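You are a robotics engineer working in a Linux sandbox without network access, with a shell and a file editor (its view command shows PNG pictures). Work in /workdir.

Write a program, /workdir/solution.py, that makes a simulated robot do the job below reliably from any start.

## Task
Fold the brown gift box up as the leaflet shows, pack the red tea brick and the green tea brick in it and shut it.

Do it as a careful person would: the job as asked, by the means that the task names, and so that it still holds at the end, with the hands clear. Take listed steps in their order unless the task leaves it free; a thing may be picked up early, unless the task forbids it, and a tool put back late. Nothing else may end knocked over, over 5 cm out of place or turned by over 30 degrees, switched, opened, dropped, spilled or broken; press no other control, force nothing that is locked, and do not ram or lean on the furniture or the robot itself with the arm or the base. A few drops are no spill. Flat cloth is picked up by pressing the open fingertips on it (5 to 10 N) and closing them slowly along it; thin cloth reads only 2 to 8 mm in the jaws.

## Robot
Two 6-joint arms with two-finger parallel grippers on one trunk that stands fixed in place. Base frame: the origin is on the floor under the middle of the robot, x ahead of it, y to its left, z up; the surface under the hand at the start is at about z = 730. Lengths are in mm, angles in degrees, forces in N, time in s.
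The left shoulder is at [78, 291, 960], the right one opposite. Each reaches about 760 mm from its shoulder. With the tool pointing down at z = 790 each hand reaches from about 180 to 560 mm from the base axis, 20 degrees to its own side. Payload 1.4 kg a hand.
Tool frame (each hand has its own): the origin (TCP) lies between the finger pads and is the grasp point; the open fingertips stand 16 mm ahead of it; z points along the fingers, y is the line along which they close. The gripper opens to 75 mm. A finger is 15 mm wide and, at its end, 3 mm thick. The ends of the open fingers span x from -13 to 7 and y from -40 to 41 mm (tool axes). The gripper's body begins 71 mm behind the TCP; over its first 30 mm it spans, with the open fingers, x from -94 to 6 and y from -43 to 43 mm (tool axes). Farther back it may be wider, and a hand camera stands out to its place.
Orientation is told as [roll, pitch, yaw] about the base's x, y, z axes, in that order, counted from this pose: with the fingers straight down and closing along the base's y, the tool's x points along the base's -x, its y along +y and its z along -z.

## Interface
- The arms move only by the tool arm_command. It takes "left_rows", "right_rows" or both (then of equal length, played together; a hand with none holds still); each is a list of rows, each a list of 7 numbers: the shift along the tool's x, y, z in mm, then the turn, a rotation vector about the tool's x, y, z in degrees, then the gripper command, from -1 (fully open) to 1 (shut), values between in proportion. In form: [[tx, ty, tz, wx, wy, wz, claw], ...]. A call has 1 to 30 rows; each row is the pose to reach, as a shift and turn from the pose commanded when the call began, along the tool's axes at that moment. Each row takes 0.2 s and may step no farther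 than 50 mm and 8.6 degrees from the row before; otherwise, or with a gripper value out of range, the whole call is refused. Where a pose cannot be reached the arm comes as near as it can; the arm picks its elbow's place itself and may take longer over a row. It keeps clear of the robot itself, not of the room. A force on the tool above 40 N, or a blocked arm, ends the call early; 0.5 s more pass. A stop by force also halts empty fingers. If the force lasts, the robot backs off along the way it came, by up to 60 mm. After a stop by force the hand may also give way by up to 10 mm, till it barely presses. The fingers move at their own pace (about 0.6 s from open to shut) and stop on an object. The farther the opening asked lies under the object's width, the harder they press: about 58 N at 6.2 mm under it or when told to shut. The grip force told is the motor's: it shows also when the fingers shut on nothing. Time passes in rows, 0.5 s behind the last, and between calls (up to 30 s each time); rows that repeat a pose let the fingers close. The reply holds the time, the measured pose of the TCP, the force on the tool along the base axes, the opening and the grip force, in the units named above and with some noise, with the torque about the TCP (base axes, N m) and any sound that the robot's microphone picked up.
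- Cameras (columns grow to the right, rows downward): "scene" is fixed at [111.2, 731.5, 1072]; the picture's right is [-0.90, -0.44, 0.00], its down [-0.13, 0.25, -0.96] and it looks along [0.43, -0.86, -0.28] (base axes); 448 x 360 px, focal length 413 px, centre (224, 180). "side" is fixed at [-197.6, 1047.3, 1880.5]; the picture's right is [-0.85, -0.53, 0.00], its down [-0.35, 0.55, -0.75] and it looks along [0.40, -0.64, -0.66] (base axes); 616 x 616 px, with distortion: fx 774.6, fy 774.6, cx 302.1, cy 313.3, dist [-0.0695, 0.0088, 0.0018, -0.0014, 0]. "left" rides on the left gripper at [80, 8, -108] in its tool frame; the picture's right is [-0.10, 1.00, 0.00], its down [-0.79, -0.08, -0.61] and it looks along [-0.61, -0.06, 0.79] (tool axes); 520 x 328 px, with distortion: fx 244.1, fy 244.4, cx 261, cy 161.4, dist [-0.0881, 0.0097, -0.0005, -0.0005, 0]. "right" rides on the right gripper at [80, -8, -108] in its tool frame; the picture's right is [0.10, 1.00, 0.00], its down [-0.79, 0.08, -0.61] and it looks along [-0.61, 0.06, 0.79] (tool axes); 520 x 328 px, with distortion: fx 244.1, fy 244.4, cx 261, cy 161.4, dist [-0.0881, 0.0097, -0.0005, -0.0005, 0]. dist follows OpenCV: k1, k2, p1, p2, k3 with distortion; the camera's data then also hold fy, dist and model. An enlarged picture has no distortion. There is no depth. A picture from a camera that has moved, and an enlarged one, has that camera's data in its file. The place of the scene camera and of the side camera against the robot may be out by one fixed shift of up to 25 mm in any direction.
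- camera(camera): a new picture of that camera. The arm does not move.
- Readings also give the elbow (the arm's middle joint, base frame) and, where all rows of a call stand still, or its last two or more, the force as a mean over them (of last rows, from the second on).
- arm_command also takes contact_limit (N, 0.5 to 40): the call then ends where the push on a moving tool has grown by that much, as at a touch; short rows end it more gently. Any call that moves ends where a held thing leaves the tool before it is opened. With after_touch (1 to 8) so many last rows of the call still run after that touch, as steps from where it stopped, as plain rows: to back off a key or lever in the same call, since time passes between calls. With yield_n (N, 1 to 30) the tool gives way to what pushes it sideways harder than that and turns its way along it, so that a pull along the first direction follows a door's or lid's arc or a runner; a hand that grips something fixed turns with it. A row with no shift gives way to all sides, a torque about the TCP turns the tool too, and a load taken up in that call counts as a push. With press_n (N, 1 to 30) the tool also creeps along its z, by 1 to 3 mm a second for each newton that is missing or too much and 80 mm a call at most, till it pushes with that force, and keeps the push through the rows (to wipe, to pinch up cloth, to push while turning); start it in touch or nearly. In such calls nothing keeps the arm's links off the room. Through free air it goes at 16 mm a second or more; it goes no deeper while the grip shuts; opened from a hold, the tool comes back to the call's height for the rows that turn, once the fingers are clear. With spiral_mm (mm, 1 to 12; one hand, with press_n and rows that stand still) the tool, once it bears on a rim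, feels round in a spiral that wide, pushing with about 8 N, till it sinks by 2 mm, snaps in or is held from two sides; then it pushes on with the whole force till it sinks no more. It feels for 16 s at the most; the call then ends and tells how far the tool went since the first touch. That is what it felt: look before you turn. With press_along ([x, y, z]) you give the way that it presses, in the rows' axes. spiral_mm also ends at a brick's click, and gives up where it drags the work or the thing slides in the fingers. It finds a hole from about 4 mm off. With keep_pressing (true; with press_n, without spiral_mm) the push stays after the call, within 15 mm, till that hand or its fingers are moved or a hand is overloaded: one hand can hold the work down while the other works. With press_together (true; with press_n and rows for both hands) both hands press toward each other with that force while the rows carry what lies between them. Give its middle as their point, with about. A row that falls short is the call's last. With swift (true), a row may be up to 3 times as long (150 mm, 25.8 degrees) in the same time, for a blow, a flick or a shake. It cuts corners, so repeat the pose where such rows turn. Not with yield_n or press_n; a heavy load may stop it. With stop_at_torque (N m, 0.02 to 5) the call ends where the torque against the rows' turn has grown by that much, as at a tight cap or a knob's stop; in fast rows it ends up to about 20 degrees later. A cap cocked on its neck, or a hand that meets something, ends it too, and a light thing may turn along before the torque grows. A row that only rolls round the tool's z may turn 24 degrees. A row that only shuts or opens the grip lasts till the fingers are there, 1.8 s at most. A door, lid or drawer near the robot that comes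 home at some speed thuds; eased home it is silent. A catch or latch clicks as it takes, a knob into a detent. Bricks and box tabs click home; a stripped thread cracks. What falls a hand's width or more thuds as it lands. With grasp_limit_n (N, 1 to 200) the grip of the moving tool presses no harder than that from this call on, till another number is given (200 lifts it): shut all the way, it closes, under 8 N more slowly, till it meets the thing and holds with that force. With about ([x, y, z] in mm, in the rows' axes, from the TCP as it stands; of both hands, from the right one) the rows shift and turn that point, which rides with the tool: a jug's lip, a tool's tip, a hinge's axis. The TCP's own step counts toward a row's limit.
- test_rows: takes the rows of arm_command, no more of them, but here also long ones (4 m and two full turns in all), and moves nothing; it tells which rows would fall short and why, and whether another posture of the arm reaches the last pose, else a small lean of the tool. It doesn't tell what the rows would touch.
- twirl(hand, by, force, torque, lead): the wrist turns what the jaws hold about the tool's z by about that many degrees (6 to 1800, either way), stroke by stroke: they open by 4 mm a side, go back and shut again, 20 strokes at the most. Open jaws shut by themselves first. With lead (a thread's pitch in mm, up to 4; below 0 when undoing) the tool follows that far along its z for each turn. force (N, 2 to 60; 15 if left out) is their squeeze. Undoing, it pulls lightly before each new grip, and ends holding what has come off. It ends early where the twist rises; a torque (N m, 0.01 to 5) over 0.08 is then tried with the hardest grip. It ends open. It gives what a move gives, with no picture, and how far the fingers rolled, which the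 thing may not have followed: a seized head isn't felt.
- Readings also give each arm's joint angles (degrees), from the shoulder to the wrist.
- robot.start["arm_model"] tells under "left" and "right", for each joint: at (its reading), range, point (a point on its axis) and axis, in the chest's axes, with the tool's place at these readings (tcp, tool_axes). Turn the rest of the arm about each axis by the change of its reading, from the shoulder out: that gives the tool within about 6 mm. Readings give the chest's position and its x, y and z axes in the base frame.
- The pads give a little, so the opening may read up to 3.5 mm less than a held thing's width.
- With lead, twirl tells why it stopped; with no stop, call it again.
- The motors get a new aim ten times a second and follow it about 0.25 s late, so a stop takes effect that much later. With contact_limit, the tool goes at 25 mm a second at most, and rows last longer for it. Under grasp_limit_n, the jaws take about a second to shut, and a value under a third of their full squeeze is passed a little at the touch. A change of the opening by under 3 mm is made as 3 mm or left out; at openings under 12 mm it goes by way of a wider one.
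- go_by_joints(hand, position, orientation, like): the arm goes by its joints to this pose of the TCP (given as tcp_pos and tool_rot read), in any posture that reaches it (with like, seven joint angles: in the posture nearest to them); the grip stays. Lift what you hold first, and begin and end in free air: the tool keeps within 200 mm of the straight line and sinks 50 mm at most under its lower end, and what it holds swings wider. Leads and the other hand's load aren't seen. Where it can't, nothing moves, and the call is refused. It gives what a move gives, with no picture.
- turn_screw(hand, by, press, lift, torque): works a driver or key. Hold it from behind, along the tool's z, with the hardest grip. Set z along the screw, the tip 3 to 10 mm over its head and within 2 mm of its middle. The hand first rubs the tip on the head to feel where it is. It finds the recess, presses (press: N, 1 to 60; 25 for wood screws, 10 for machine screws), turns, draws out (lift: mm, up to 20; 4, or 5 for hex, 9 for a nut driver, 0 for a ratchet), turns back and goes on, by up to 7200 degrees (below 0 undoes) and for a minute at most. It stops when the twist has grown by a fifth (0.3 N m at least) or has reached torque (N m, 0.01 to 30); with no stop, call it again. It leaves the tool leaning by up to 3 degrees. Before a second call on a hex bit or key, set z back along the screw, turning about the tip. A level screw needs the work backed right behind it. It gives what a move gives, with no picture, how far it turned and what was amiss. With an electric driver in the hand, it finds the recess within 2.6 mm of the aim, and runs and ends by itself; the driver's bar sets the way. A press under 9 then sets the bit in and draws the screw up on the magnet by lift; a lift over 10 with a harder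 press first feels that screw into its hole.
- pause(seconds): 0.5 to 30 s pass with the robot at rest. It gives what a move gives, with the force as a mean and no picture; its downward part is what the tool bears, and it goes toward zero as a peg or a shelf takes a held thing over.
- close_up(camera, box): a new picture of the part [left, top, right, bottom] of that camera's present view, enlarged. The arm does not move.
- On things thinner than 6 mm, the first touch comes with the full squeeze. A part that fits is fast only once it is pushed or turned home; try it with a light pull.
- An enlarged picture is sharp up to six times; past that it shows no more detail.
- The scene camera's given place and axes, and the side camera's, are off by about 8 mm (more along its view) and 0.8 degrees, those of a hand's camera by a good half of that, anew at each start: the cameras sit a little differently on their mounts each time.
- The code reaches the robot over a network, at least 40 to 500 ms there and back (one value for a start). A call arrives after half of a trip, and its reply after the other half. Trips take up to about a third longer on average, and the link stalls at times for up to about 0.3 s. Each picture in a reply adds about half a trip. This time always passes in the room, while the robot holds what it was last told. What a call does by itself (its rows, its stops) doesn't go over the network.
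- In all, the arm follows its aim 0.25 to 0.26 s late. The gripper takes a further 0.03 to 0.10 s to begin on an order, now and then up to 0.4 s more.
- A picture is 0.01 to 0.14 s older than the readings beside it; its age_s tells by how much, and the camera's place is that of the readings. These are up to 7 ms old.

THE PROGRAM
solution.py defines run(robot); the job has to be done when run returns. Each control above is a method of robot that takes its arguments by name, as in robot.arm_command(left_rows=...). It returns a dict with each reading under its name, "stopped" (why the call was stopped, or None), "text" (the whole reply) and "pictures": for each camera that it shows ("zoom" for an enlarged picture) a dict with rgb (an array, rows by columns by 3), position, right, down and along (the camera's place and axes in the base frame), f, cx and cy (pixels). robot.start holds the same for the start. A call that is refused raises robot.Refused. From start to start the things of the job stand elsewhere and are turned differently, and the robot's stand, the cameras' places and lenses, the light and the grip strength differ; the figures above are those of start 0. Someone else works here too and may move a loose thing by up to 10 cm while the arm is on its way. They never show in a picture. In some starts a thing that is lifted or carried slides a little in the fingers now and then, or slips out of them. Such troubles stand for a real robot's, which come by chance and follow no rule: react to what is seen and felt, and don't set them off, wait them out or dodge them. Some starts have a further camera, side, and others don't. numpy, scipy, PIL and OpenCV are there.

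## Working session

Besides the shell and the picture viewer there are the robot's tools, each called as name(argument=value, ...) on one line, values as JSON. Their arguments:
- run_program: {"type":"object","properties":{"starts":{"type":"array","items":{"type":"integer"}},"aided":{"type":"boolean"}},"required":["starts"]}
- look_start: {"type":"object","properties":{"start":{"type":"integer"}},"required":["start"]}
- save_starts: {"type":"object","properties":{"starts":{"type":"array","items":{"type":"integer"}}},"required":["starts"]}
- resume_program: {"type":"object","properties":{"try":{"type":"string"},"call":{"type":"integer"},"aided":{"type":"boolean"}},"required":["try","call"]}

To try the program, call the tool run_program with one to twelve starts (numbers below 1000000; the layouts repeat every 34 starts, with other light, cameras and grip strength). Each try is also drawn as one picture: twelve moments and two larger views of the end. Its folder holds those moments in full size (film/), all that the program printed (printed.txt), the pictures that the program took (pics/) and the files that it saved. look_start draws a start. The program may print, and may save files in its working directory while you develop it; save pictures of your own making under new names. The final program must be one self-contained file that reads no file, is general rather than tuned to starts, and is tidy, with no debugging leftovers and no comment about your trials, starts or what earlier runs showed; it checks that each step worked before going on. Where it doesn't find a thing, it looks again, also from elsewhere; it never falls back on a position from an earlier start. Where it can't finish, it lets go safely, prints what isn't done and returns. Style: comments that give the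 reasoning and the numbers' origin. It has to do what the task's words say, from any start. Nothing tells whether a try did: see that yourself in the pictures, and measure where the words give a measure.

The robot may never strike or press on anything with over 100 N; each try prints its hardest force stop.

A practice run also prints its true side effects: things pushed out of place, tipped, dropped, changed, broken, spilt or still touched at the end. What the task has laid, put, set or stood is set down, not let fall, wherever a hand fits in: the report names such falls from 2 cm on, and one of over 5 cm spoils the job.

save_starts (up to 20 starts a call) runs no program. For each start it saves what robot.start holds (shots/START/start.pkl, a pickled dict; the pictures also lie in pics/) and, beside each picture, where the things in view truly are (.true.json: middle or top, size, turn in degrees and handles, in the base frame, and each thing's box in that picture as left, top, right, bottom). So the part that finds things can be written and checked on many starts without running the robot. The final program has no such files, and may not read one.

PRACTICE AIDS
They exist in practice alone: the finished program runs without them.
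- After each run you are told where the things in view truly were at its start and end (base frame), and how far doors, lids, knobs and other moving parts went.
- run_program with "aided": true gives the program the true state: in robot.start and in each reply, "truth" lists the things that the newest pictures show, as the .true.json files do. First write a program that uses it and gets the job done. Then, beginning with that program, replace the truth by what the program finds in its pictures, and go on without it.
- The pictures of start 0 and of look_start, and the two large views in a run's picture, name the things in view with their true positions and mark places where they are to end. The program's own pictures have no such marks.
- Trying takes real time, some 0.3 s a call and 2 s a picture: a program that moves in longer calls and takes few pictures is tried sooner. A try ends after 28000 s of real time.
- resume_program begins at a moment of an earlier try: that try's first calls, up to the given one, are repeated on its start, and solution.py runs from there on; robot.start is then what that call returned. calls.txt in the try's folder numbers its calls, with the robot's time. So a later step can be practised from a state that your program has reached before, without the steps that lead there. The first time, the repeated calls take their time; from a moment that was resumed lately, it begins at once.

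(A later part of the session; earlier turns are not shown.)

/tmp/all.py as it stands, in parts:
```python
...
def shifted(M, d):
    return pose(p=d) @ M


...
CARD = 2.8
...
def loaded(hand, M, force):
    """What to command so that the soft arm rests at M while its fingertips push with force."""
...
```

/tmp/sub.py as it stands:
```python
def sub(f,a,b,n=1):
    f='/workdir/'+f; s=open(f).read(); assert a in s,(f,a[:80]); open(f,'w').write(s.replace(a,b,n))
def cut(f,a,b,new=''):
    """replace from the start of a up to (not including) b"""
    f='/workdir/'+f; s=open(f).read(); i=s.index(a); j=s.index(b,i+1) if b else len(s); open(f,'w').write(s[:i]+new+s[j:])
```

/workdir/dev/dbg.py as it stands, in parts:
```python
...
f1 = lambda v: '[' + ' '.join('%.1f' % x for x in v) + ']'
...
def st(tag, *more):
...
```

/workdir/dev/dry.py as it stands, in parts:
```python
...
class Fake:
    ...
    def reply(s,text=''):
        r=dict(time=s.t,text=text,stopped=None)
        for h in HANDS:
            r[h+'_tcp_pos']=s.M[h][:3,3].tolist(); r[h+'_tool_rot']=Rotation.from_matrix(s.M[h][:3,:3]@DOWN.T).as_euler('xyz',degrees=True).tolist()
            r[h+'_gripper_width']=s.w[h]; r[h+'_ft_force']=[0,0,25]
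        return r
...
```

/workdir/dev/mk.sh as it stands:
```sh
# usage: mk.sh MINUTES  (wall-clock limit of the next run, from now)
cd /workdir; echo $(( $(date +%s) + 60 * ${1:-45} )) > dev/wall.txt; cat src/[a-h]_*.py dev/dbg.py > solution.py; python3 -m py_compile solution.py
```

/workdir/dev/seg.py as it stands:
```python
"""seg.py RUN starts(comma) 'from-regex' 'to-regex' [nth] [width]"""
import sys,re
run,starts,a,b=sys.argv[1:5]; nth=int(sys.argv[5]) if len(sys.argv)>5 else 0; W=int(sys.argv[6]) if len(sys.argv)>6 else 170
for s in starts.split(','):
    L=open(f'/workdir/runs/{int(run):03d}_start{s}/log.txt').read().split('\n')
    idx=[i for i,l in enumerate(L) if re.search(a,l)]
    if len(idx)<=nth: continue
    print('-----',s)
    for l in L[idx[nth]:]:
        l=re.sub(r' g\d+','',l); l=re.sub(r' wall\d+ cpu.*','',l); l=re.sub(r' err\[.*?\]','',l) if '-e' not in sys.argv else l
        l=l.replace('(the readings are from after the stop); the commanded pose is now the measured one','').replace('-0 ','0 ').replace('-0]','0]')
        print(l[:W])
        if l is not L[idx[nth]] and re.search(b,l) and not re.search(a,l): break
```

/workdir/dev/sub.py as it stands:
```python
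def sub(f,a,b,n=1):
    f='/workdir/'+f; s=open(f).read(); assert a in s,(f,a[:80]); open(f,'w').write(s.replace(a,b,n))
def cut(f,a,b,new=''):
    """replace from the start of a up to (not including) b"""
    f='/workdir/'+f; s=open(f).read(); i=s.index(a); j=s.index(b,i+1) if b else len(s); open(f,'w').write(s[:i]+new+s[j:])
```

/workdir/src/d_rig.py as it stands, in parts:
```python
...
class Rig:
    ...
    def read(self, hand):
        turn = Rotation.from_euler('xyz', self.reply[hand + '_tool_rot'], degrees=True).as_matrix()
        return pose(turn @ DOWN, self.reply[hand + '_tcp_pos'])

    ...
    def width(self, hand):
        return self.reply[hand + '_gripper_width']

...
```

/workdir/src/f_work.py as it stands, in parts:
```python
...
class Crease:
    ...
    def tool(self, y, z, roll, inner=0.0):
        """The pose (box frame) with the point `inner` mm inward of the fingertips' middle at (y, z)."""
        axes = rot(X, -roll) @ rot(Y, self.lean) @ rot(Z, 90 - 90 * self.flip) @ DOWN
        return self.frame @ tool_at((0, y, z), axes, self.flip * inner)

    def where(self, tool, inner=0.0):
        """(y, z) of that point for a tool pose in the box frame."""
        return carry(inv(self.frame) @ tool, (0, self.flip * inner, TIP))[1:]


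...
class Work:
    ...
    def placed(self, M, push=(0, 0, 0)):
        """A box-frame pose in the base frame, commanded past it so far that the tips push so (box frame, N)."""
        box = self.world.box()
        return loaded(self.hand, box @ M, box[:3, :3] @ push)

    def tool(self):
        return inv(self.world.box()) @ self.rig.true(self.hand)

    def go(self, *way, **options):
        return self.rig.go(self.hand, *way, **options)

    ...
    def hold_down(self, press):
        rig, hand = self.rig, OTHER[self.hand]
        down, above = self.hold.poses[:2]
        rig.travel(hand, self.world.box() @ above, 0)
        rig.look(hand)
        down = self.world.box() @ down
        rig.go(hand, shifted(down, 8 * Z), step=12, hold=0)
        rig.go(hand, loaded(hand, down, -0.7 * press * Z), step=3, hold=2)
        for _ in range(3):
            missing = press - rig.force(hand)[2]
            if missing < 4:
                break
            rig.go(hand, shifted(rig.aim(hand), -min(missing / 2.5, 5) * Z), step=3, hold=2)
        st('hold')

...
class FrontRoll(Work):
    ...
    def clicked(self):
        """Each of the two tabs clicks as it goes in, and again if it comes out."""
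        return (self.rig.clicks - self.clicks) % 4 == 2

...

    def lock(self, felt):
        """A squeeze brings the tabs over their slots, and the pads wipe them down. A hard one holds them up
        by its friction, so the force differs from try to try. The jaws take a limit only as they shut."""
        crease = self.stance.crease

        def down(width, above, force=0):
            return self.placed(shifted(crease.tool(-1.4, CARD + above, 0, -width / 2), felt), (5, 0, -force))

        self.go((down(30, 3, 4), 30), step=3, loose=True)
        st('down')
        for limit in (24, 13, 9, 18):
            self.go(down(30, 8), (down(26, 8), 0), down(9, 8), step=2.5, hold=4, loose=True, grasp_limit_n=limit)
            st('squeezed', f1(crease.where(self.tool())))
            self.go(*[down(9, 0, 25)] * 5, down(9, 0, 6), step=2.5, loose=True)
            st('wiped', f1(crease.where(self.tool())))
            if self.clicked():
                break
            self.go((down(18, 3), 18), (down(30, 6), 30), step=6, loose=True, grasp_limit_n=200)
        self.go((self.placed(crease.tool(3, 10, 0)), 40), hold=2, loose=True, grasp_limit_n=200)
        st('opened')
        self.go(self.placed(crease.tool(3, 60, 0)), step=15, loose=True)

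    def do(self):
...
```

resume_program(try="053_start68", call=210, aided=true)

```text
start 68: the program ran to its end; ended at 573 s after 23 calls; force stops 0; side effects: gift box is still touched; gift box front is still touched; gift box inner is still touched; picture: runs/054_start68/film.png
truly, at the start (base frame, mm): brown gift box middle [387.0, 59.0, 731.0], turned -91.0 degrees; red tea brick middle [427.0, 240.0, 741.0], turned -72.0 degrees; brown gift box inside top [389.0, 59.0, 733.0], turned -91.0 degrees; green tea brick middle [433.0, -203.0, 741.0], turned 52.0 degrees; brown gift box left side middle [389.0, 160.0, 731.0], turned to 0.0 degrees (shut 90.0, open 0.0); brown gift box left front ear middle [301.0, 161.0, 731.0], turned to -0.0 degrees (shut 90.0, open 0.0); brown gift box left back ear middle [474.0, 158.0, 731.0], turned to 0.0 degrees (shut 90.0, open 0.0); brown gift box front wall middle [301.0, 60.0, 731.0], turned to -0.0 degrees (shut 90.0, open 0.0); brown gift box wall top middle [278.0, 61.0, 731.0], turned to -0.0 degrees (shut 90.0, open 0.0); brown gift box inner wall middle [255.0, 61.0, 731.0], turned to 0.0 degrees (shut 90.0, open 0.0); brown gift box back wall middle [473.0, 57.0, 731.0], turned to -0.0 degrees (shut 90.0, open 0.0); brown gift box left lid wing middle [558.0, 147.0, 731.0], turned to 0.0 degrees (shut 90.0, open 0.0); brown gift box right side middle [385.0, -43.0, 731.0], turned to 0.0 degrees (shut 90.0, open 0.0); brown gift box right front ear middle [298.0, -41.0, 731.0], turned to -0.0 degrees (shut 90.0, open 0.0); brown gift box lid middle [554.0, 55.0, 731.0], turned to 0.0 degrees (shut 90.0, open 0.0); brown gift box right back ear middle [471.0, -44.0, 731.0],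 turned to 0.0 degrees (shut 90.0, open 0.0)
truly, at the end (base frame, mm): brown gift box middle [429.0, 170.0, 731.0], turned -163.0 degrees; red tea brick middle [396.0, 421.0, 741.0], turned -69.0 degrees; brown gift box inside top [430.0, 169.0, 733.0], turned -163.0 degrees; green tea brick middle [404.0, -430.0, 741.0], turned 70.0 degrees; brown gift box front wall middle [409.0, 234.0, 751.0], turned to 90.0 degrees (shut 90.0, open 0.0); brown gift box inner wall middle [411.0, 228.0, 753.0], turned to 108.9 degrees (shut 90.0, open 0.0); brown gift box wall top middle [410.0, 231.0, 772.0], turned to 71.4 degrees (shut 90.0, open 0.0); brown gift box right front ear middle [355.0, 214.0, 752.0], turned to 89.5 degrees (shut 90.0, open 0.0); brown gift box right side middle [351.0, 146.0, 751.0], turned to 87.8 degrees (shut 90.0, open 0.0); brown gift box left front ear middle [466.0, 248.0, 752.0], turned to 89.5 degrees (shut 90.0, open 0.0); brown gift box back wall middle [455.0, 88.0, 731.0], turned to 0.2 degrees (shut 90.0, open 0.0); brown gift box right back ear middle [376.0, 64.0, 751.0], turned to 0.5 degrees (shut 90.0, open 0.0); brown gift box left side middle [508.0, 195.0, 751.0], turned to 87.8 degrees (shut 90.0, open 0.0); brown gift box left back ear middle [533.0, 113.0, 751.0], turned to 0.7 degrees (shut 90.0, open 0.0); brown gift box lid middle [479.0, 11.0, 732.0], turned to -0.2 degrees (shut 90.0, open 0.0); brown gift box right lid wing middle [393.0, -19.0, 732.0], turned to 0.3 degrees (shut 90.0, open 0.0)
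truly, parts that move: brown gift box left side turns from 90 (shut) to 0 (open) degrees: 0 at the start, 0 to 140.2 on the way, 87.8 at the end; brown gift box left front ear turns from 90 (shut) to 0 (open) degrees: -0 at the start, -12.6 to 136.5 on the way, 89.5 at the end; brown gift box left back ear turns from 90 (shut) to 0 (open) degrees: 0 at the start, -12.6 to 0.9 on the way, 0.7 at the end; brown gift box front wall turns from 90 (shut) to 0 (open) degrees: -0 at the start, -0.5 to 92.5 on the way, 90 at the end; brown gift box wall top turns from 90 (shut) to 0 (open) degrees: -0 at the start, -0.4 to 91.9 on the way, 71.4 at the end; brown gift box inner wall turns from 90 (shut) to 0 (open) degrees: 0 at the start, 0 to 109.6 on the way, 108.9 at the end; brown gift box back wall turns from 90 (shut) to 0 (open) degrees: -0 at the start, -0.4 to 0.8 on the way, 0.2 at the end; brown gift box left lid wing turns from 90 (shut) to 0 (open) degrees: 0 at the start, 0 to 0.5 on the way, 0.5 at the end
```

```bash
cd /workdir; cut -c1-200 runs/054_start68/log.txt; tail -30 runs/054_start68/calls.txt | cut -c1-150; ls -la --time-style=full-iso runs/054_start68 | head
```

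```text
resumed /workdir/runs/053_start68/marks.pkl front wall
WORK tabs left 12
  look right c214 met0.87 box[430.1 168.3 -73.0] err[0.2 -6.6 -0.2 -1.5 0.0 -1.1] LBE=-4/1
hold c216 t534 r:F[5 -3 19] w0.0 g44 B[428 169]-72 LS=81 LFE=80 FW=16 WT=51 IW=12 RS=82 RFE=81
  look left c218 met0.83 box[430.0 168.2 -73.3] err[0.4 -0.5 1.7 -0.5 2.3 1.2] LBE=-4/1
touch -7 [0.8 0.5 -0.0] [0.1 -0.2 -3.1] [-2 3 8]
stood c226 t553 l:F[-6 1 -3] w64.3 g3 r:F[5 -3 19] w0.0 g45 B[428 170]-72 LS=80 LFE=99 FW=92 WT=47 RS=80 RFE=98 12 [1.6 27.9] [-0.0 -0.0 -3.1]
over c227 t555 l:F[-4 -1 2] w47.3 g0 r:F[5 -1 17] w0.0 g44 B[428 170]-72 WT=46 [29.0 67.3] [-0.0 30.0]
ready c228 t557 l:F[-5 1 1] w37.4 g1 r:F[5 -1 19] w0.0 g44 B[429 170]-73 LFE=104 FW=92 WT=48 RFE=104 [29.1 55.6] [1.7 30.2]
  # 229 ['stopped in row 20 (left hand): the held thing left the tool; the commanded pose is now the measured one']
turn147 c230 t564 l:F[-3 -3 3] w28.6 g3 r:F[5 -2 20] w0.0 g44 B[429 170]-73 LS=86 LFE=89 FW=87 WT=61 IW=87 RS=86 RFE=89 [29.8 6.7] [1.2 6.5]
down c231 t566 l:F[-3 -1 3] w28.6 g3 r:F[6 -1 21] w0.0 g45 B[429 170]-73 WT=64 IW=85
squeezed c232 t569 l:F[-1 -0 0] w8.6 g36 r:F[5 -2 19] w0.0 g44 B[429 170]-73 LS=88 FW=90 WT=71 IW=110 RS=88 [6.3 6.0]
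wiped c233 t573 l:F[-3 -2 14] w8.6 g37 r:F[5 -3 20] w0.0 g45 B[429 170]-73 WT=71 [6.0 3.4]
WALL 233
204 495.5 s arm_command
205 499.5 s arm_command
206 501.8 s arm_command
207 506.6 s arm_command
208 510.7 s arm_command
209 510.9 s camera
210 514.5 s arm_command
211 517.1 s arm_command
212 522.6 s arm_command
213 528.0 s arm_command
214 528.1 s camera
215 530.3 s arm_command
216 534.4 s arm_command
217 536.8 s arm_command
218 537.0 s camera
219 540.0 s arm_command
220 541.1 s arm_command
221 542.5 s arm_command
222 543.6 s arm_command
223 544.7 s arm_command
224 545.9 s arm_command
225 547.1 s arm_command
226 552.9 s arm_command
227 555.2 s arm_command
228 556.9 s arm_command
229 562.5 s arm_command
230 564.3 s arm_command
231 565.6 s arm_command
232 568.8 s arm_command
233 573.2 s arm_command
total 1448
drwxr-xr-x   5 agent agent    4096 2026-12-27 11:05:53.933326977 +0000 .
drwxr-xr-x 100 agent agent    4096 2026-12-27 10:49:48.081370352 +0000 ..
-rw-r--r--   1 agent agent    5270 1970-01-01 00:00:00.000000000 +0000 calls.txt
drwxr-xr-x   2 agent agent    4096 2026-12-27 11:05:53.925326978 +0000 film
-rw-r--r--   1 agent agent 1256293 1970-01-01 00:00:00.000000000 +0000 film.png
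-rw-r--r--   1 agent agent    1326 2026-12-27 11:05:05.761329141 +0000 log.txt
drwxr-xr-x   2 agent agent    4096 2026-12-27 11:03:57.882979994 +0000 pics
-rw-r--r--   1 agent agent       0 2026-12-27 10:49:48.613370329 +0000 printed.txt
drwxr-xr-x   2 agent agent    4096 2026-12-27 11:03:44.017332812 +0000 seen
```

```bash
cd /workdir; bash dev/mk.sh 8; for s in 71 72 81 90 94; do echo "-- $s"; grep -n "AGAIN\|WALL\|mark back wall\|mark .* tea brick\|realigned\|lost the brick\|brick trouble" runs/053_start$s/log.txt | cut -c1-220; done; python3 dev/seg.py 053 71,90 'mark left lid wing' 'WALL' 0 190 | grep -v "^  brick" | tail -90
```

```text
-- 71
241:AGAIN c464 t1150 r:F[-4 2 14] w0.0 g0 B[354 -115]63 back wall stopped in row 9 (right hand): the force on the tool passed its limit at 50 N (the reading
245:realigned c475 t1173 r:F[1 -1 -0] w0.0 g41 B[354 -115]63 right [3.3 -8.4 1.2] [1.9 0.8 0.3] [-2.3 -1.7 -2.6]
256:== mark back wall call 492 t1214 wall2872 cpu72 mb140
266:== mark green tea brick call 505 t1242 wall2925 cpu73 mb140
282:== mark red tea brick call 525 t1290 wall3020 cpu77 mb141
287:WALL 533
-- 72
62:AGAIN c123 t291 l:F[0 -2 8] w57.8 g0 B[445 160]-71 RS=78 right side stopped in row 2 (left hand): the force on the tool passed its limit at 40 N (the readings
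209:realigned c397 t1021 r:F[0 3 1] w36.0 g0 B[504 -5]119 right [2.0 6.2 -0.4] [-0.7 0.6 0.6] [-0.1 -1.4 0.9]
244:AGAIN c469 t1204 l:F[-11 -7 35] w0.0 g0 B[349 156]-61 back wall stopped in row 10 (left hand): the force on the tool passed its limit at 45 N (the reading
248:realigned c478 t1222 B[347 157]-61 left [5.2 1.6 -3.2] [-0.9 1.3 -0.6] [-2.2 0.1 1.3]
249:realigned c481 t1229 l:F[-0 -1 1] w0.0 g37 B[347 157]-61 left [1.2 5.4 -2.3] [-0.7 0.1 0.4] [-2.4 2.4 -1.2]
260:== mark back wall call 498 t1272 wall2837 cpu80 mb140
270:== mark red tea brick call 511 t1303 wall2889 cpu82 mb140
286:== mark green tea brick call 531 t1352 wall2984 cpu85 mb140
290:WALL 537
-- 81
121:AGAIN c232 t582 l:F[4 -1 6] w0.0 g38 r:F[-4 3 18] w34.2 g10 B[421 -176]122 RFE=117 RS=83 FW=92 WT=57 IW=36 LFE=114 LS=83 tabs stopped in row 18 (right hand): the force on the tool passed its limit at 48 N (the readin
122:realigned c239 t598 B[420 -176]122 RFE=82 RS=84 FW=53 IW=17 LFE=82 right [-1.2 0.4 5.9] [-1.0 1.3 -0.9] [0.2 1.0 -1.5]
126:realigned c246 t616 l:F[0 0 1] w0.0 g38 B[420 -176]122 left [-1.1 6.1 0.3] [-1.0 -0.7 0.8] [0.3 1.6 0.5]
255:== mark back wall call 484 t1219 wall2894 cpu69 mb139
265:== mark green tea brick call 497 t1248 wall2942 cpu70 mb139
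277:  brick trouble stopped in row 26 (left hand): the held thing left the tool; the commanded pose is now the measured one
278:  lost the brick
285:WALL 521
-- 90
251:== mark back wall call 482 t1182 wall2781 cpu72 mb141
257:  brick trouble stopped in row 9 (right hand): the held thing left the tool; the commanded pose is now the measured one
258:  lost the brick
268:== mark green tea brick call 501 t1219 wall2844 cpu74 mb141
284:== mark red tea brick call 521 t1266 wall2942 cpu76 mb141
288:WALL 526
-- 94
15:  lost the brick
130:AGAIN c254 t621 l:F[-2 -1 16] w33.8 g0 r:F[4 -2 9] w0.0 g39 B[402 84]-120 RS=81 RFE=122 WT=53 IW=35 LS=81 LFE=119 tabs stopped in row 18 (left hand): the force on the tool passed its limit at 44 N (the reading
131:realigned c260 t632 r:F[-0 -1 -1] w0.0 g39 B[402 84]-120 RS=82 RFE=82 FW=54 WT=56 IW=16 LS=82 LFE=82 left [-3.8 7.1 2.8] [2.7 0.7 0.7] [0.9 -1.5 -1.4]
143:AGAIN c283 t684 l:F[-3 -2 16] w35.2 g8 r:F[4 2 8] w0.0 g44 B[401 81]-122 RS=82 WT=53 IW=37 LS=81 tabs stopped in row 18 (left hand): the force on the tool passed its limit at 44 N (the reading
149:realigned c300 t724 l:F[-1 1 -1] w64.0 g0 r:F[8 -2 24] w0.0 g42 B[404 83]-122 left [7.3 2.9 5.9] [0.1 1.6 -1.1] [-2.1 0.3 -3.3]
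156:AGAIN c310 t744 l:F[-2 -5 17] w33.5 g11 r:F[5 -2 10] w0.0 g43 B[405 82]-121 RS=82 RFE=106 FW=92 WT=33 IW=73 LS=82 LFE=105 tabs stopped in row 18 (left hand): the force on the tool passed its limit at 47 N (the readin
160:realigned c323 t777 r:F[1 -1 0] w0.0 g44 B[405 82]-121 right [0.3 -6.8 0.8] [1.1 -0.1 -0.6] [-0.9 -2.0 -1.0]
163:realigned c328 t788 l:F[-0 1 -1] w64.0 g0 r:F[8 3 26] w0.0 g44 B[406 85]-121 left [3.5 3.5 7.1] [0.2 1.0 -0.3] [-1.4 1.0 -3.5]
170:AGAIN c340 t810 l:F[-2 -1 13] w37.1 g13 r:F[4 1 8] w0.0 g44 B[406 84]-122 RS=82 RFE=112 FW=93 WT=40 IW=59 LS=82 LFE=113 tabs stopped in row 19 (left hand): the force on the tool passed its limit at 43 N (the reading
176:realigned c357 t850 l:F[-1 2 -1] w63.8 g0 r:F[6 2 28] w0.0 g40 B[405 85]-122 left [7.3 2.4 5.1] [-0.2 1.4 -1.4] [-2.3 0.8 -2.9]
233:AGAIN c454 t1109 l:F[2 -0 1] w0.0 g40 B[431 60]154 RLW=35 LLW=1 LF=1 right lid wing stopped in row 22 (left hand): the held thing left the tool; the commanded pose is now the
277:WALL 552
WORK back wall left 11
  look right c462 met0.75 box[348.1 -114.8 62.4] WT=80/86 IW=99/93 LS=86/91 LFE=81/90 RFE=82/90 RBE=80/86
  # 464 ['stopped in row 9 (right hand): the force on the tool passed its limit at 50 N ']
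AGAIN c464 t1150 r:F[-4 2 14] w0.0 B[354 -115]63 back wall stopped in row 9 (right hand): the force on the tool passed its limit at 50 N (the reading
overlook c471 t1160 B[354 -115]63 0.74 [357.1 -113.4 63.1] FW=88 WT=79 IW=99 LF=53 LS=86 LFE=81 LBE=84 LLW=98 RS=88 RFE=82 RBE=79 RLW=96
== mark recovered call 471 t1160
WORK back wall left 11
realigned c475 t1173 r:F[1 -1 0] w0.0 B[354 -115]63 right [3.3 -8.4 1.2] [1.9 0.8 0.3] [-2.3 -1.7 -2.6]
  look right c476 met0.84 box[356.7 -113.3 63.0] WT=79/86 IW=99/93 LS=86/91 LFE=81/90 RFE=82/90 RBE=79/86
hold c478 t1178 r:F[-8 -3 21] w0.0 B[355 -109]63
  look left c480 met0.69 box[357.2 -113.1 63.2] WT=79/86 IW=99/93 LS=86/91 LFE=81/90 RFE=82/90 RBE=79/86
gripped c482 t1186 l:F[0 2 1] w2.0 r:F[-5 -2 18] w0.0 B[355 -108]63 LF=70
lifted c483 t1192 l:F[3 2 0] w2.0 r:F[-3 -1 15] w0.0 B[356 -107]63 BW=24 LID=22 LF=56
let go c484 t1196 l:F[1 0 -1] w34.3 r:F[-2 -1 14] w0.0 B[356 -106]63 BW=8 LID=8 LF=57
  look left c486 met0.66 box[357.6 -113.0 63.2] WT=79/86 IW=99/93 LS=86/91 LFE=81/90 RFE=82/90 RBE=79/86
stands c489 t1209 l:F[2 3 0] w0.0 r:F[-2 -1 14] w0.0 B[356 -106]63 LBE=90 BW=91 LID=27
  look left c491 met0.87 box[357.4 -112.9 63.2] WT=79/86 IW=99/93 LS=86/90 LFE=81/90 RFE=82/90 RBE=79/86
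back up c492 t1214 l:F[1 0 1] w0.0 r:F[0 0 -2] w0.0 B[355 -108]63 LBE=86 BW=44 LID=11
== mark back wall call 492 t1214
WORK green tea brick right 13
  pack plan 5.2 ([],)
brick gripped c498 t1228 r:F[0 2 4] w47.9 B[355 -108]63
  look right c501 met0.80 box[357.4 -112.6 63.2] WT=79/86 IW=99/93 LS=86/90 LFE=81/90 RFE=82/90 RBE=79/87
set down c503 t1240 r:F[-4 3 30] w47.6 B[355 -108]63
  look right c505 met0.69 box[357.4 -112.5 63.2] WT=79/86 IW=99/93 LS=86/90 LFE=81/90 RFE=82/90 RBE=79/87
packed c505 t1242 r:F[0 0 -1] w59.5 B[355 -108]63
== mark green tea brick call 505 t1242
move right 21 [360 -80] -75
  look right c507 met0.49 box[357.1 -112.2 63.2] WT=79/86 IW=99/93 LS=86/90 LFE=81/90 RFE=82/90 RBE=79/87
gripped c509 t1251 r:F[0 0 0] w2.0 B[357 -108]64 tilt1 LS=88 BW=43
  look right c513 met0.61 box[363.9 -79.0 -73.1] WT=79/86 IW=99/93 LFE=81/90 RFE=82/90 RBE=79/87
moved c513 t1263 r:F[0 1 -1] w30.3 B[360 -72]-73
== mark moved call 513 t1263
WORK red tea brick left 13
  pack plan 4.2 ([],)
brick gripped c518 t1275 l:F[0 -1 0] w47.6 B[360 -72]-73
  look left c521 met0.79 box[364.7 -76.9 -73.1] WT=79/86 IW=99/93 LFE=81/90 RFE=82/90 RBE=79/87
set down c523 t1288 l:F[0 -1 6] w47.6 B[360 -72]-73
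  look left c525 met0.72 box[364.6 -76.7 -73.1] WT=79/86 IW=99/93 LFE=81/90 RFE=82/90 RBE=79/87
packed c525 t1290 l:F[1 0 -1] w59.5 B[360 -72]-73
== mark red tea brick call 525 t1290
WORK lid right 15
  look left c528 met0.87 box[364.4 -77.4 -72.6] WT=79/86 IW=99/93 LFE=81/90 RFE=82/90 RBE=79/87
hold c530 t1305 l:F[-6 0 14] w0.0 B[360 -72]-73 LFE=91 FW=91
  look right c532 met0.78 box[364.4 -77.5 -72.3] WT=78/86 IW=99/93 LFE=81/91 RFE=82/90 RBE=79/87
WALL 533
----- 90
== mark left lid wing call 462 t1132
WORK back wall left 10
  look right c465 met0.87 box[355.2 -153.7 62.4] LS=85/91 LFE=85/90 RS=86/90 RFE=84/90
hold c468 t1146 r:F[-6 0 16] w0.0 B[352 -159]62
  look left c470 met0.79 box[353.5 -156.3 62.3] LS=86/91 LFE=85/90 RS=86/90 RFE=84/90
gripped c472 t1154 l:F[0 1 1] w1.9 r:F[-4 0 13] w0.0 B[352 -158]62 LID=1 LF=70
lifted c473 t1160 l:F[2 3 -1] w1.9 r:F[-3 0 12] w0.0 B[352 -158]62 BW=30 LID=14 LF=58
let go c474 t1163 l:F[-1 1 -1] w34.0 r:F[-3 0 11] w0.0 B[353 -157]62 BW=10 LID=0 LF=56
  look left c476 met0.78 box[353.8 -156.5 61.8] LS=85/91 LFE=85/90 RS=86/90 RFE=84/90
stands c479 t1176 l:F[2 3 1] w0.0 r:F[-3 0 12] w0.0 B[353 -157]61 LBE=90 BW=91 LID=24
  look left c481 met0.82 box[353.9 -156.6 61.7] LS=85/91 LFE=85/90 RS=86/90 RFE=84/90
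back up c482 t1182 l:F[-1 2 0] w0.0 r:F[0 0 -1] w0.0 B[353 -158]61 LBE=87 BW=44 LID=9
== mark back wall call 482 t1182
WORK green tea brick right 13
  pack plan 5.5 ([],)
brick gripped c488 t1195 r:F[0 0 0] w47.5 B[353 -158]61 RBE=86
  # 489 ['stopped in row 9 (right hand): the held thing left the tool; the commanded pose is now the measured one']
  lost the brick
  pack plan 5.6 ([],)
brick gripped c495 t1207 r:F[0 0 1] w47.5 B[353 -158]61
  look right c497 met0.77 box[354.0 -156.1 61.7] LS=85/91 LFE=85/90 RS=86/90 RFE=84/90 RBE=81/86
set down c499 t1217 r:F[-2 3 29] w47.5 B[353 -158]61
  look right c501 met0.73 box[353.9 -155.9 61.7] LS=86/91 LFE=85/90 RS=86/90 RFE=84/90 RBE=81/86
packed c501 t1219 r:F[0 -1 -1] w59.7 B[353 -158]61
== mark green tea brick call 501 t1219
move right 21 [350 -80] -75
  look right c503 met0.78 box[354.2 -155.9 61.8] LS=86/91 LFE=85/90 RS=86/90 RFE=84/90 RBE=81/86
gripped c505 t1227 r:F[-1 1 1] w2.2 B[355 -158]62 tilt1 LS=88 LBE=86 BW=43
  look right c509 met0.86 box[351.2 -76.4 -73.2] LFE=85/90 RS=86/90 RFE=84/90 RBE=81/86
moved c509 t1239 r:F[0 0 0] w30.0 B[350 -76]-74 BW=41 LID=8
== mark moved call 509 t1239
WORK red tea brick left 13
  pack plan 4.3 ([],)
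brick gripped c514 t1251 l:F[0 -1 0] w47.5 B[350 -76]-74
  look left c517 met0.82 box[351.1 -75.2 -73.3] LFE=85/90 RS=86/90 RFE=84/90 RBE=81/86
set down c519 t1264 l:F[-1 -1 6] w47.5 B[350 -76]-74
  look left c521 met0.70 box[351.4 -74.6 -73.3] LFE=85/90 RS=86/90 RFE=84/90 RBE=81/86
packed c521 t1266 l:F[0 0 -2] w59.7 B[350 -76]-74
== mark red tea brick call 521 t1266
move left 21 [360 -80] -75
  look left c523 met0.66 box[351.2 -73.3 -74.2] LFE=85/90 RS=86/90 RFE=84/90 RBE=80/86
gripped c525 t1274 l:F[1 0 2] w2.2 B[350 -77]-74 tilt1 RS=88
WALL 526
```

resume_program(try="053_start68", call=210, aided=true)

```text
start 68: the program ran to its end; ended at 605 s after 36 calls; force stops 0; side effects: none; picture: runs/055_start68/film.png
truly, at the start (base frame, mm): brown gift box middle [387.0, 59.0, 731.0], turned -91.0 degrees; red tea brick middle [427.0, 240.0, 741.0], turned -72.0 degrees; brown gift box inside top [389.0, 59.0, 733.0], turned -91.0 degrees; green tea brick middle [433.0, -203.0, 741.0], turned 52.0 degrees; brown gift box left side middle [389.0, 160.0, 731.0], turned to 0.0 degrees (shut 90.0, open 0.0); brown gift box left front ear middle [301.0, 161.0, 731.0], turned to -0.0 degrees (shut 90.0, open 0.0); brown gift box left back ear middle [474.0, 158.0, 731.0], turned to 0.0 degrees (shut 90.0, open 0.0); brown gift box front wall middle [301.0, 60.0, 731.0], turned to -0.0 degrees (shut 90.0, open 0.0); brown gift box wall top middle [278.0, 61.0, 731.0], turned to -0.0 degrees (shut 90.0, open 0.0); brown gift box inner wall middle [255.0, 61.0, 731.0], turned to 0.0 degrees (shut 90.0, open 0.0); brown gift box back wall middle [473.0, 57.0, 731.0], turned to -0.0 degrees (shut 90.0, open 0.0); brown gift box left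 lid wing middle [558.0, 147.0, 731.0], turned to 0.0 degrees (shut 90.0, open 0.0); brown gift box right side middle [385.0, -43.0, 731.0], turned to 0.0 degrees (shut 90.0, open 0.0); brown gift box right front ear middle [298.0, -41.0, 731.0], turned to -0.0 degrees (shut 90.0, open 0.0); brown gift box lid middle [554.0, 55.0, 731.0], turned to 0.0 degrees (shut 90.0, open 0.0); brown gift box right back ear middle [471.0, -44.0, 731.0], turned to 0.0 degrees (shut 90.0, open 0.0)
truly, at the end (base frame, mm): brown gift box middle [427.0, 167.0, 731.0], turned -162.0 degrees; red tea brick middle [396.0, 421.0, 741.0], turned -69.0 degrees; brown gift box inside top [428.0, 166.0, 733.0], turned -162.0 degrees; green tea brick middle [404.0, -430.0, 741.0], turned 70.0 degrees; brown gift box wall top middle [408.0, 228.0, 771.0], turned to 78.9 degrees (shut 90.0, open 0.0); brown gift box inner wall middle [409.0, 224.0, 753.0], turned to 99.9 degrees (shut 90.0, open 0.0); brown gift box front wall middle [407.0, 231.0, 751.0], turned to 89.4 degrees (shut 90.0, open 0.0); brown gift box right side middle [349.0, 143.0, 751.0], turned to 88.4 degrees (shut 90.0, open 0.0); brown gift box right front ear middle [353.0, 210.0, 752.0], turned to 89.5 degrees (shut 90.0, open 0.0); brown gift box right back ear middle [375.0, 61.0, 751.0], turned to 0.5 degrees (shut 90.0, open 0.0); brown gift box back wall middle [453.0, 85.0, 732.0], turned to 0.0 degrees (shut 90.0, open 0.0); brown gift box left side middle [505.0, 192.0, 751.0], turned to 88.4 degrees (shut 90.0, open 0.0); brown gift box left back ear middle [531.0, 111.0, 751.0], turned to 0.7 degrees (shut 90.0, open 0.0); brown gift box lid middle [478.0, 8.0, 732.0], turned to -0.1 degrees (shut 90.0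, open 0.0); brown gift box right lid wing middle [391.0, -22.0, 732.0], turned to 0.3 degrees (shut 90.0, open 0.0); brown gift box left lid wing middle [566.0, 33.0, 732.0], turned to 0.4 degrees (shut 90.0, open 0.0)
truly, parts that move: brown gift box left side turns from 90 (shut) to 0 (open) degrees: 0 at the start, 0 to 88.4 on the way, 88.4 at the end; brown gift box left front ear turns from 90 (shut) to 0 (open) degrees: -0 at the start, -0 to 104.5 on the way, 89.5 at the end; brown gift box left back ear turns from 90 (shut) to 0 (open) degrees: 0 at the start, 0 to 0.7 on the way, 0.7 at the end; brown gift box front wall turns from 90 (shut) to 0 (open) degrees: -0 at the start, -0 to 92.7 on the way, 89.4 at the end; brown gift box wall top turns from 90 (shut) to 0 (open) degrees: -0 at the start, -0 to 79.9 on the way, 78.9 at the end; brown gift box inner wall turns from 90 (shut) to 0 (open) degrees: 0 at the start, 0 to 110.4 on the way, 99.9 at the end; brown gift box back wall turns from 90 (shut) to 0 (open) degrees: -0 at the start, -0 to 0.3 on the way, 0 at the end; brown gift box left lid wing turns from 90 (shut) to 0 (open) degrees: 0 at the start, 0 to 0.4 on the way, 0.4 at the end
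```

```bash
cd /workdir; cut -c1-200 runs/055_start68/log.txt; sed -n 236,241p runs/053_start71/log.txt | cut -c1-200; sed -n 232,244p runs/053_start72/log.txt | cut -c1-200;  sed -n 54,62p runs/053_start72/log.txt | cut -c1-200; sed -n 266,285p runs/053_start81/log.txt | cut -c1-200; sed -n 283,290p runs/053_start72/log.txt | cut -c1-200
```

```text
resumed /workdir/runs/053_start68/marks.pkl front wall
WORK tabs left 12
  look right c214 met0.89 box[430.1 168.3 -73.0] err[0.0 -6.5 -0.3 -1.5 0.0 -1.1] LBE=-4/1
hold c217 t536 r:F[5 -3 19] w0.0 g44 B[428 169]-72 LS=81 LFE=80 FW=16 WT=51 IW=12 RS=82 RFE=81
  look left c219 met0.82 box[430.0 168.1 -73.2] err[0.5 0.1 1.7 -0.4 2.4 1.3] LBE=-4/1
touch -7 [1.8 0.2 0.0] [-0.7 0.6 -3.1] [-0 3 6]
stood c227 t554 l:F[-5 1 -3] w64.3 g2 r:F[5 -3 19] w0.0 g44 B[428 170]-72 LS=79 LFE=97 FW=90 WT=48 RS=80 RFE=96 12 [0.4 27.3] [-0.0 -0.0 -3.1]
over c228 t556 l:F[-3 -1 1] w47.5 g1 r:F[5 -2 19] w0.0 g45 B[428 170]-72 LFE=99 FW=92 WT=47 RFE=100 [29.4 66.6] [-0.0 29.3]
ready c229 t558 l:F[-4 1 0] w37.4 g1 r:F[5 -2 19] w0.0 g44 B[429 170]-73 LFE=104 FW=93 WT=48 RFE=106 [28.9 55.8] [1.4 30.4]
turn147 c230 t563 l:F[-1 -0 12] w30.0 g4 r:F[5 -2 19] w0.0 g45 B[429 170]-73 LS=83 LFE=91 FW=90 WT=42 IW=100 RS=83 RFE=91 [31.4 12.4] [1.4 12.0]
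down c231 t565 l:F[-3 -2 3] w29.5 g3 r:F[5 -2 19] w0.0 g45 B[429 170]-73 LS=86 LFE=89 FW=87 WT=63 IW=84 RS=86 RFE=89
squeezed c232 t568 l:F[-2 -0 0] w8.6 g37 r:F[4 -2 18] w0.0 g45 B[429 170]-73 LS=88 FW=90 WT=70 IW=110 RS=88 [5.8 5.7]
wiped c233 t572 l:F[-3 -1 14] w8.6 g37 r:F[6 -2 19] w0.0 g44 B[429 170]-73 WT=71 IW=109 [5.8 3.5]
squeezed c235 t576 l:F[-2 0 0] w9.1 g34 r:F[5 -2 18] w0.0 g44 B[430 170]-73 WT=70 IW=110 [6.6 7.1]
wiped c236 t581 l:F[-3 -0 17] w8.6 g34 r:F[6 -1 19] w0.0 g44 B[430 170]-73 WT=71 IW=110 [5.5 4.9]
squeezed c238 t585 l:F[-2 1 0] w9.4 g9 r:F[5 -2 18] w0.0 g44 B[430 170]-73 LFE=90 WT=70 RFE=90 [6.2 6.9]
wiped c239 t590 l:F[-5 1 10] w9.4 g9 r:F[5 -2 18] w0.0 g44 B[430 170]-73 WT=76 IW=105 [6.3 2.1]
squeezed c241 t594 l:F[-2 2 -0] w9.1 g19 r:F[5 -2 18] w0.0 g45 B[430 170]-73 WT=77 IW=104 [5.9 6.5]
  # 242 ['heard: click, click']
wiped c242 t598 l:F[-3 -1 11] w9.1 g19 r:F[5 -3 20] w0.0 g44 B[430 171]-73 WT=80 IW=101 [5.4 2.1]
opened c243 t600 l:F[-0 0 -0] w40.1 g0 r:F[5 -2 19] w0.0 g44 B[430 171]-73 WT=79 IW=100
  look left c245 met0.90 box[430.0 167.9 -73.5] err[-0.1 4.6 6.3 0.4 3.0 2.1] FW=84/89 LFE=81/90 LBE=-3/1 RS=83/88 RFE=82/90
rolled c246 t605 l:F[-0 -0 -1] w40.1 g0 r:F[1 -0 -2] w0.0 g44 B[427 167]-72
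== mark tabs call 246 t605 wall168 cpu3 mb117
  look right c459 met0.75 box[348.3 -114.3 62.0] err[8.5 -5.6 0.6 -4.0 -0.0 0.4] WT=80/86 IW=99/93 LS=86/91 LFE=81/90 RFE=82/90 RBE=80/86
== mark left lid wing call 459 t1135 wall2732 cpu64 mb140
WORK back wall left 11
  look right c462 met0.75 box[348.1 -114.8 62.4] err[6.9 -4.4 6.0 -3.8 0.8 -0.2] WT=80/86 IW=99/93 LS=86/91 LFE=81/90 RFE=82/90 RBE=80/86
  # 464 ['stopped in row 9 (right hand): the force on the tool passed its limit at 50 N (the readings are from after the stop); the commanded pose is now the measured one']
AGAIN c464 t1150 r:F[-4 2 14] w0.0 g0 B[354 -115]63 back wall stopped in row 9 (right hand): the force on the tool passed its limit at 50 N (the reading
swung c446 t1144 l:F[-1 0 3] w1.8 g54 B[349 156]-59 RLW=122
bitten c447 t1149 l:F[1 -1 -1] w29.8 g0 B[345 157]-61 RLW=69
  look left c449 met0.90 box[342.4 157.5 -60.3] err[-0.3 3.7 -0.6 -0.4 0.1 0.2] LFE=82/90 RFE=84/90
touch -4 [1.6 -1.7 -0.0] [2.2 -0.6 0.6] [-4 3 8]
over c459 t1171 l:F[1 -0 23] w29.7 g0 B[345 156]-61 RLW=166 in51 w31 [50.2 -4.1]
held c460 t1182 l:F[0 -0 23] w29.7 g0 B[345 156]-61
squeezed c462 t1186 l:F[1 1 -0] w74.5 g0 B[346 157]-61 RLW=100
  look left c464 met0.88 box[340.7 155.1 -59.4] err[-0.1 3.7 -1.2 -0.7 0.5 0.2] LFE=82/90 RFE=84/90
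== mark right lid wing call 464 t1188 wall2699 cpu73 mb140
WORK back wall right 11
  look left c467 met0.80 box[342.4 155.8 -60.2] err[-3.3 2.5 6.1 -0.8 0.1 -0.8] LFE=82/90 RFE=84/90
  # 469 ['stopped in row 10 (left hand): the force on the tool passed its limit at 45 N (the readings are from after the stop); the commanded pose is now the measured one']
AGAIN c469 t1204 l:F[-11 -7 35] w0.0 g0 B[349 156]-61 back wall stopped in row 10 (left hand): the force on the tool passed its limit at 45 N (the reading
touch -1 [1.1 -0.9 0.0] [0.2 0.3 0.5] [-3 -0 7]
under c108 t262 l:F[-1 -1 1] w22.3 g0 B[456 164]-74 RS=21 [-28.9 4.2] [-27.3 5.1] [0.9 -1.6 0.3]
bit c109 t264 l:F[-1 -2 6] w2.9 g49 B[468 170]-72 RS=42
swung c111 t272 l:F[-1 1 7] w1.9 g45 B[455 163]-71 RS=122
bitten c112 t277 l:F[-0 1 -1] w30.0 g0 B[446 160]-71 RS=69
  look left c114 met0.86 box[445.6 158.8 -71.4] err[-2.2 1.7 4.5 -1.5 0.1 -0.7]
touch -1 [1.7 -0.6 0.0] [-0.1 -0.2 2.3] [-2 1 7]
  # 123 ['stopped in row 2 (left hand): the force on the tool passed its limit at 40 N (the readings are from after the stop); the commanded pose is now the measured one']
AGAIN c123 t291 l:F[0 -2 8] w57.8 g0 B[445 160]-71 RS=78 right side stopped in row 2 (left hand): the force on the tool passed its limit at 40 N (the readings
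move right 21 [350 -80] -75
  look right c499 met0.50 box[355.1 -145.1 59.4] err[-2.2 -5.2 6.2 -1.2 0.9 -0.1] LS=85/90 LFE=77/90 RFE=83/90
gripped c501 t1256 r:F[-1 0 1] w2.2 g50 B[359 -148]61 BW=43 LS=88 LLW=84
  look right c505 met0.65 box[347.5 -74.9 -72.1] err[-2.2 -5.3 7.2 -0.4 0.3 -0.5] LFE=77/90 LLW=96/84 RFE=83/90
moved c505 t1268 r:F[0 0 -2] w30.1 g0 B[352 -75]-72
== mark moved call 505 t1268 wall2989 cpu72 mb140
WORK red tea brick left 13
  pack plan 4.3 ([],)
  brick red [('[404 434]', 21, 1.7)]
brick gripped c510 t1280 l:F[-0 -1 1] w47.7 g29 B[352 -75]-72
  # 511 ['stopped in row 26 (left hand): the held thing left the tool; the commanded pose is now the measured one']
  brick trouble stopped in row 26 (left hand): the held thing left the tool; the commanded pose is now the measured one
  lost the brick
  brick red [('[390 156]', 105, 3.6)]
  pack plan 5.7 ([],)
  brick red [('[389 157]', 106, 1.5)]
brick gripped c517 t1296 l:F[-1 -0 1] w47.4 g34 B[352 -75]-72
  look left c519 met0.80 box[348.6 -74.9 -72.1] err[-3.0 2.5 7.4 0.5 -2.2 -0.8] LFE=77/90 LLW=96/84 RFE=83/90
set down c521 t1306 l:F[-2 -2 11] w47.4 g33 B[352 -75]-72
WALL 521
  look right c531 met0.71 box[347.0 79.9 72.3] err[0.0 -3.2 4.2 -2.2 -1.2 0.4] WT=85/80 IW=104/99 LFE=83/90 LBE=82/86 RFE=84/90
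  brick green [('[380 77]', 73, 3.4)]
packed c531 t1352 r:F[1 1 -1] w59.5 g0 B[348 74]73
== mark green tea brick call 531 t1352 wall2984 cpu85 mb140
move left 21 [360 80] 75
  look left c534 met0.69 box[347.1 79.5 72.6] err[-4.3 7.5 1.0 -1.1 0.2 0.4] WT=85/80 IW=104/99 LFE=83/90 LBE=82/86 RFE=84/90
gripped c536 t1368 l:F[0 1 2] w2.1 g54 B[349 73]72 LS=88
WALL 537
```

```bash
cd /workdir; for s in 36 40 42 44 46 48 49 50 51 52 54 55; do echo -n "$s: "; grep "mark tabs\|mark back wall\|mark lid call\|WALL\|STUCK" runs/049_start$s/log.txt | sed 's/== mark//; s/ call [0-9]*//; s/cpu.*//' | cut -c1-50 | tr '\n' '|'; echo; done
python3 - <<'E'
exec(open('/workdir/dev/sub.py').read())
f='src/f_work.py'
cut(f,'''    def lock(self, felt):''','''        self.go((self.placed(crease.tool(3, 10, 0)), 40), hold=2''','''    def lock(self, felt):
        """A hard squeeze brings the tabs over their slots. In a light one, the pads then wipe the inner wall down."""
        rig, crease, grip = self.rig, self.stance.crease, 14

        def down(width, above, force=0):
            return self.placed(shifted(crease.tool(-1.4, CARD + above, 0, -width / 2), felt), (5, 0, -force))

        self.go((down(30, 3, 4), 30), step=3, loose=True)
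        st('down')
        self.go(down(30, 8), (down(26, 8), 0), down(9, 8), step=2.5, hold=4, loose=True, grasp_limit_n=45)
        st('squeezed', f1(crease.where(self.tool())))
        opening = min(rig.width(self.hand), 9)
        for wanted in (14, 19, 10, 23, 15):
            opening += (grip - wanted) / 9.4  # the jaws press by 9.4 N for each mm that they are told to shut farther
            self.go((down(18, 8), 18), down(18, 10), down(18, 10), (down(9, 10), opening), step=4, hold=3, loose=True, grasp_limit_n=200)
            grip = rig.reply[self.hand + '_grasp_force']
            st('eased', round(opening, 1), f1(crease.where(self.tool())))
            self.go(*[down(9, 0, 25)] * 5, down(9, 0, 6), step=2.5, loose=True)
            st('wiped', f1(crease.where(self.tool())))
            if self.clicked():
                break
''')
sub(f,'''        rig.go(hand, loaded(hand, down, -0.7 * press * Z), step=3, hold=2)
        for _ in range(3):''','''        rig.go(hand, loaded(hand, down, (9 - 0.7 * press) * Z), step=3, hold=2)  # the height may err by 9 N's worth
        for _ in range(5):''')
E
sed -n '/def lock/,/def do/p' src/f_work.py; bash dev/mk.sh 7
```

```text
36:  tabs t628 wall1131 | back wall t1222 wall2230 |STUCK the red brick cannot be carried|
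40:  tabs t755 wall1331 |STUCK left lid wing: stopped in row 19 (left hand)|
42:  tabs t617 wall1133 | back wall t1168 wall2205 |WALL 679|
44:  tabs t642 wall1183 | back wall t1173 wall2170 | lid t1369 wall2513 |
46:  tabs t573 wall997 | back wall t1147 wall1992 | lid t1418 wall2439 |
48:  tabs t687 wall1249 | back wall t1266 wall2281 |WALL 706|
49: STUCK the left side is out of reach|
50:  tabs t700 wall1298 | back wall t1350 wall2504 |WALL 622|
51: STUCK tabs: stopped in row 1 (left hand): the arm |
52:  tabs t715 wall1257 | back wall t1326 wall2304 |WALL 614|
54:  tabs t835 wall1561 |WALL 798|
55: STUCK tabs: the front wall does not lock|
    def lock(self, felt):
        """A hard squeeze brings the tabs over their slots. In a light one, the pads then wipe the inner wall down."""
        rig, crease, grip = self.rig, self.stance.crease, 14

        def down(width, above, force=0):
```

resume_program(try="053_start68", call=210, aided=true)

```text
start 68: the program ran to its end; ended at 610 s after 39 calls; force stops 0; side effects: none; picture: runs/056_start68/film.png
truly, at the start (base frame, mm): brown gift box middle [387.0, 59.0, 731.0], turned -91.0 degrees; red tea brick middle [427.0, 240.0, 741.0], turned -72.0 degrees; brown gift box inside top [389.0, 59.0, 733.0], turned -91.0 degrees; green tea brick middle [433.0, -203.0, 741.0], turned 52.0 degrees; brown gift box left side middle [389.0, 160.0, 731.0], turned to 0.0 degrees (shut 90.0, open 0.0); brown gift box left front ear middle [301.0, 161.0, 731.0], turned to -0.0 degrees (shut 90.0, open 0.0); brown gift box left back ear middle [474.0, 158.0, 731.0], turned to 0.0 degrees (shut 90.0, open 0.0); brown gift box front wall middle [301.0, 60.0, 731.0], turned to -0.0 degrees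 (shut 90.0, open 0.0); brown gift box wall top middle [278.0, 61.0, 731.0], turned to -0.0 degrees (shut 90.0, open 0.0); brown gift box inner wall middle [255.0, 61.0, 731.0], turned to 0.0 degrees (shut 90.0, open 0.0); brown gift box back wall middle [473.0, 57.0, 731.0], turned to -0.0 degrees (shut 90.0, open 0.0); brown gift box left lid wing middle [558.0, 147.0, 731.0], turned to 0.0 degrees (shut 90.0, open 0.0); brown gift box right side middle [385.0, -43.0, 731.0], turned to 0.0 degrees (shut 90.0, open 0.0); brown gift box right front ear middle [298.0, -41.0, 731.0], turned to -0.0 degrees (shut 90.0, open 0.0); brown gift box lid middle [554.0, 55.0, 731.0], turned to 0.0 degrees (shut 90.0, open 0.0); brown gift box right back ear middle [471.0, -44.0, 731.0], turned to 0.0 degrees (shut 90.0, open 0.0)
truly, at the end (base frame, mm): brown gift box middle [430.0, 175.0, 731.0], turned -161.0 degrees; red tea brick middle [396.0, 421.0, 741.0], turned -69.0 degrees; brown gift box inside top [431.0, 174.0, 733.0], turned -161.0 degrees; green tea brick middle [404.0, -430.0, 741.0], turned 70.0 degrees; brown gift box wall top middle [410.0, 235.0, 771.0], turned to 79.4 degrees (shut 90.0, open 0.0); brown gift box inner wall middle [411.0, 232.0, 753.0], turned to 99.4 degrees (shut 90.0, open 0.0); brown gift box front wall middle [409.0, 239.0, 751.0], turned to 89.3 degrees (shut 90.0, open 0.0); brown gift box right side middle [353.0, 149.0, 751.0], turned to 88.4 degrees (shut 90.0, open 0.0); brown gift box right back ear middle [380.0, 68.0, 751.0], turned to 0.5 degrees (shut 90.0, open 0.0); brown gift box right front ear middle [355.0, 217.0, 752.0], turned to 89.5 degrees (shut 90.0, open 0.0); brown gift box back wall middle [458.0, 94.0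, 731.0], turned to 0.0 degrees (shut 90.0, open 0.0); brown gift box left side middle [508.0, 201.0, 751.0], turned to 88.4 degrees (shut 90.0, open 0.0); brown gift box left back ear middle [535.0, 120.0, 751.0], turned to 0.7 degrees (shut 90.0, open 0.0); brown gift box lid middle [484.0, 17.0, 732.0], turned to 0.0 degrees (shut 90.0, open 0.0); brown gift box right lid wing middle [398.0, -15.0, 732.0], turned to 0.3 degrees (shut 90.0, open 0.0); brown gift box left lid wing middle [571.0, 44.0, 732.0], turned to 0.4 degrees (shut 90.0, open 0.0)
truly, parts that move: brown gift box left side turns from 90 (shut) to 0 (open) degrees: 0 at the start, 0 to 88.4 on the way, 88.4 at the end; brown gift box left front ear turns from 90 (shut) to 0 (open) degrees: -0 at the start, -0 to 105 on the way, 89.5 at the end; brown gift box left back ear turns from 90 (shut) to 0 (open) degrees: 0 at the start, 0 to 0.7 on the way, 0.7 at the end; brown gift box front wall turns from 90 (shut) to 0 (open) degrees: -0 at the start, -0 to 92.8 on the way, 89.3 at the end; brown gift box wall top turns from 90 (shut) to 0 (open) degrees: -0 at the start, -0 to 79.9 on the way, 79.4 at the end; brown gift box inner wall turns from 90 (shut) to 0 (open) degrees: 0 at the start, 0 to 110.5 on the way, 99.4 at the end; brown gift box back wall turns from 90 (shut) to 0 (open) degrees: -0 at the start, -0 to 0.6 on the way, 0 at the end; brown gift box left lid wing turns from 90 (shut) to 0 (open) degrees: 0 at the start, 0 to 0.4 on the way, 0.4 at the end
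```

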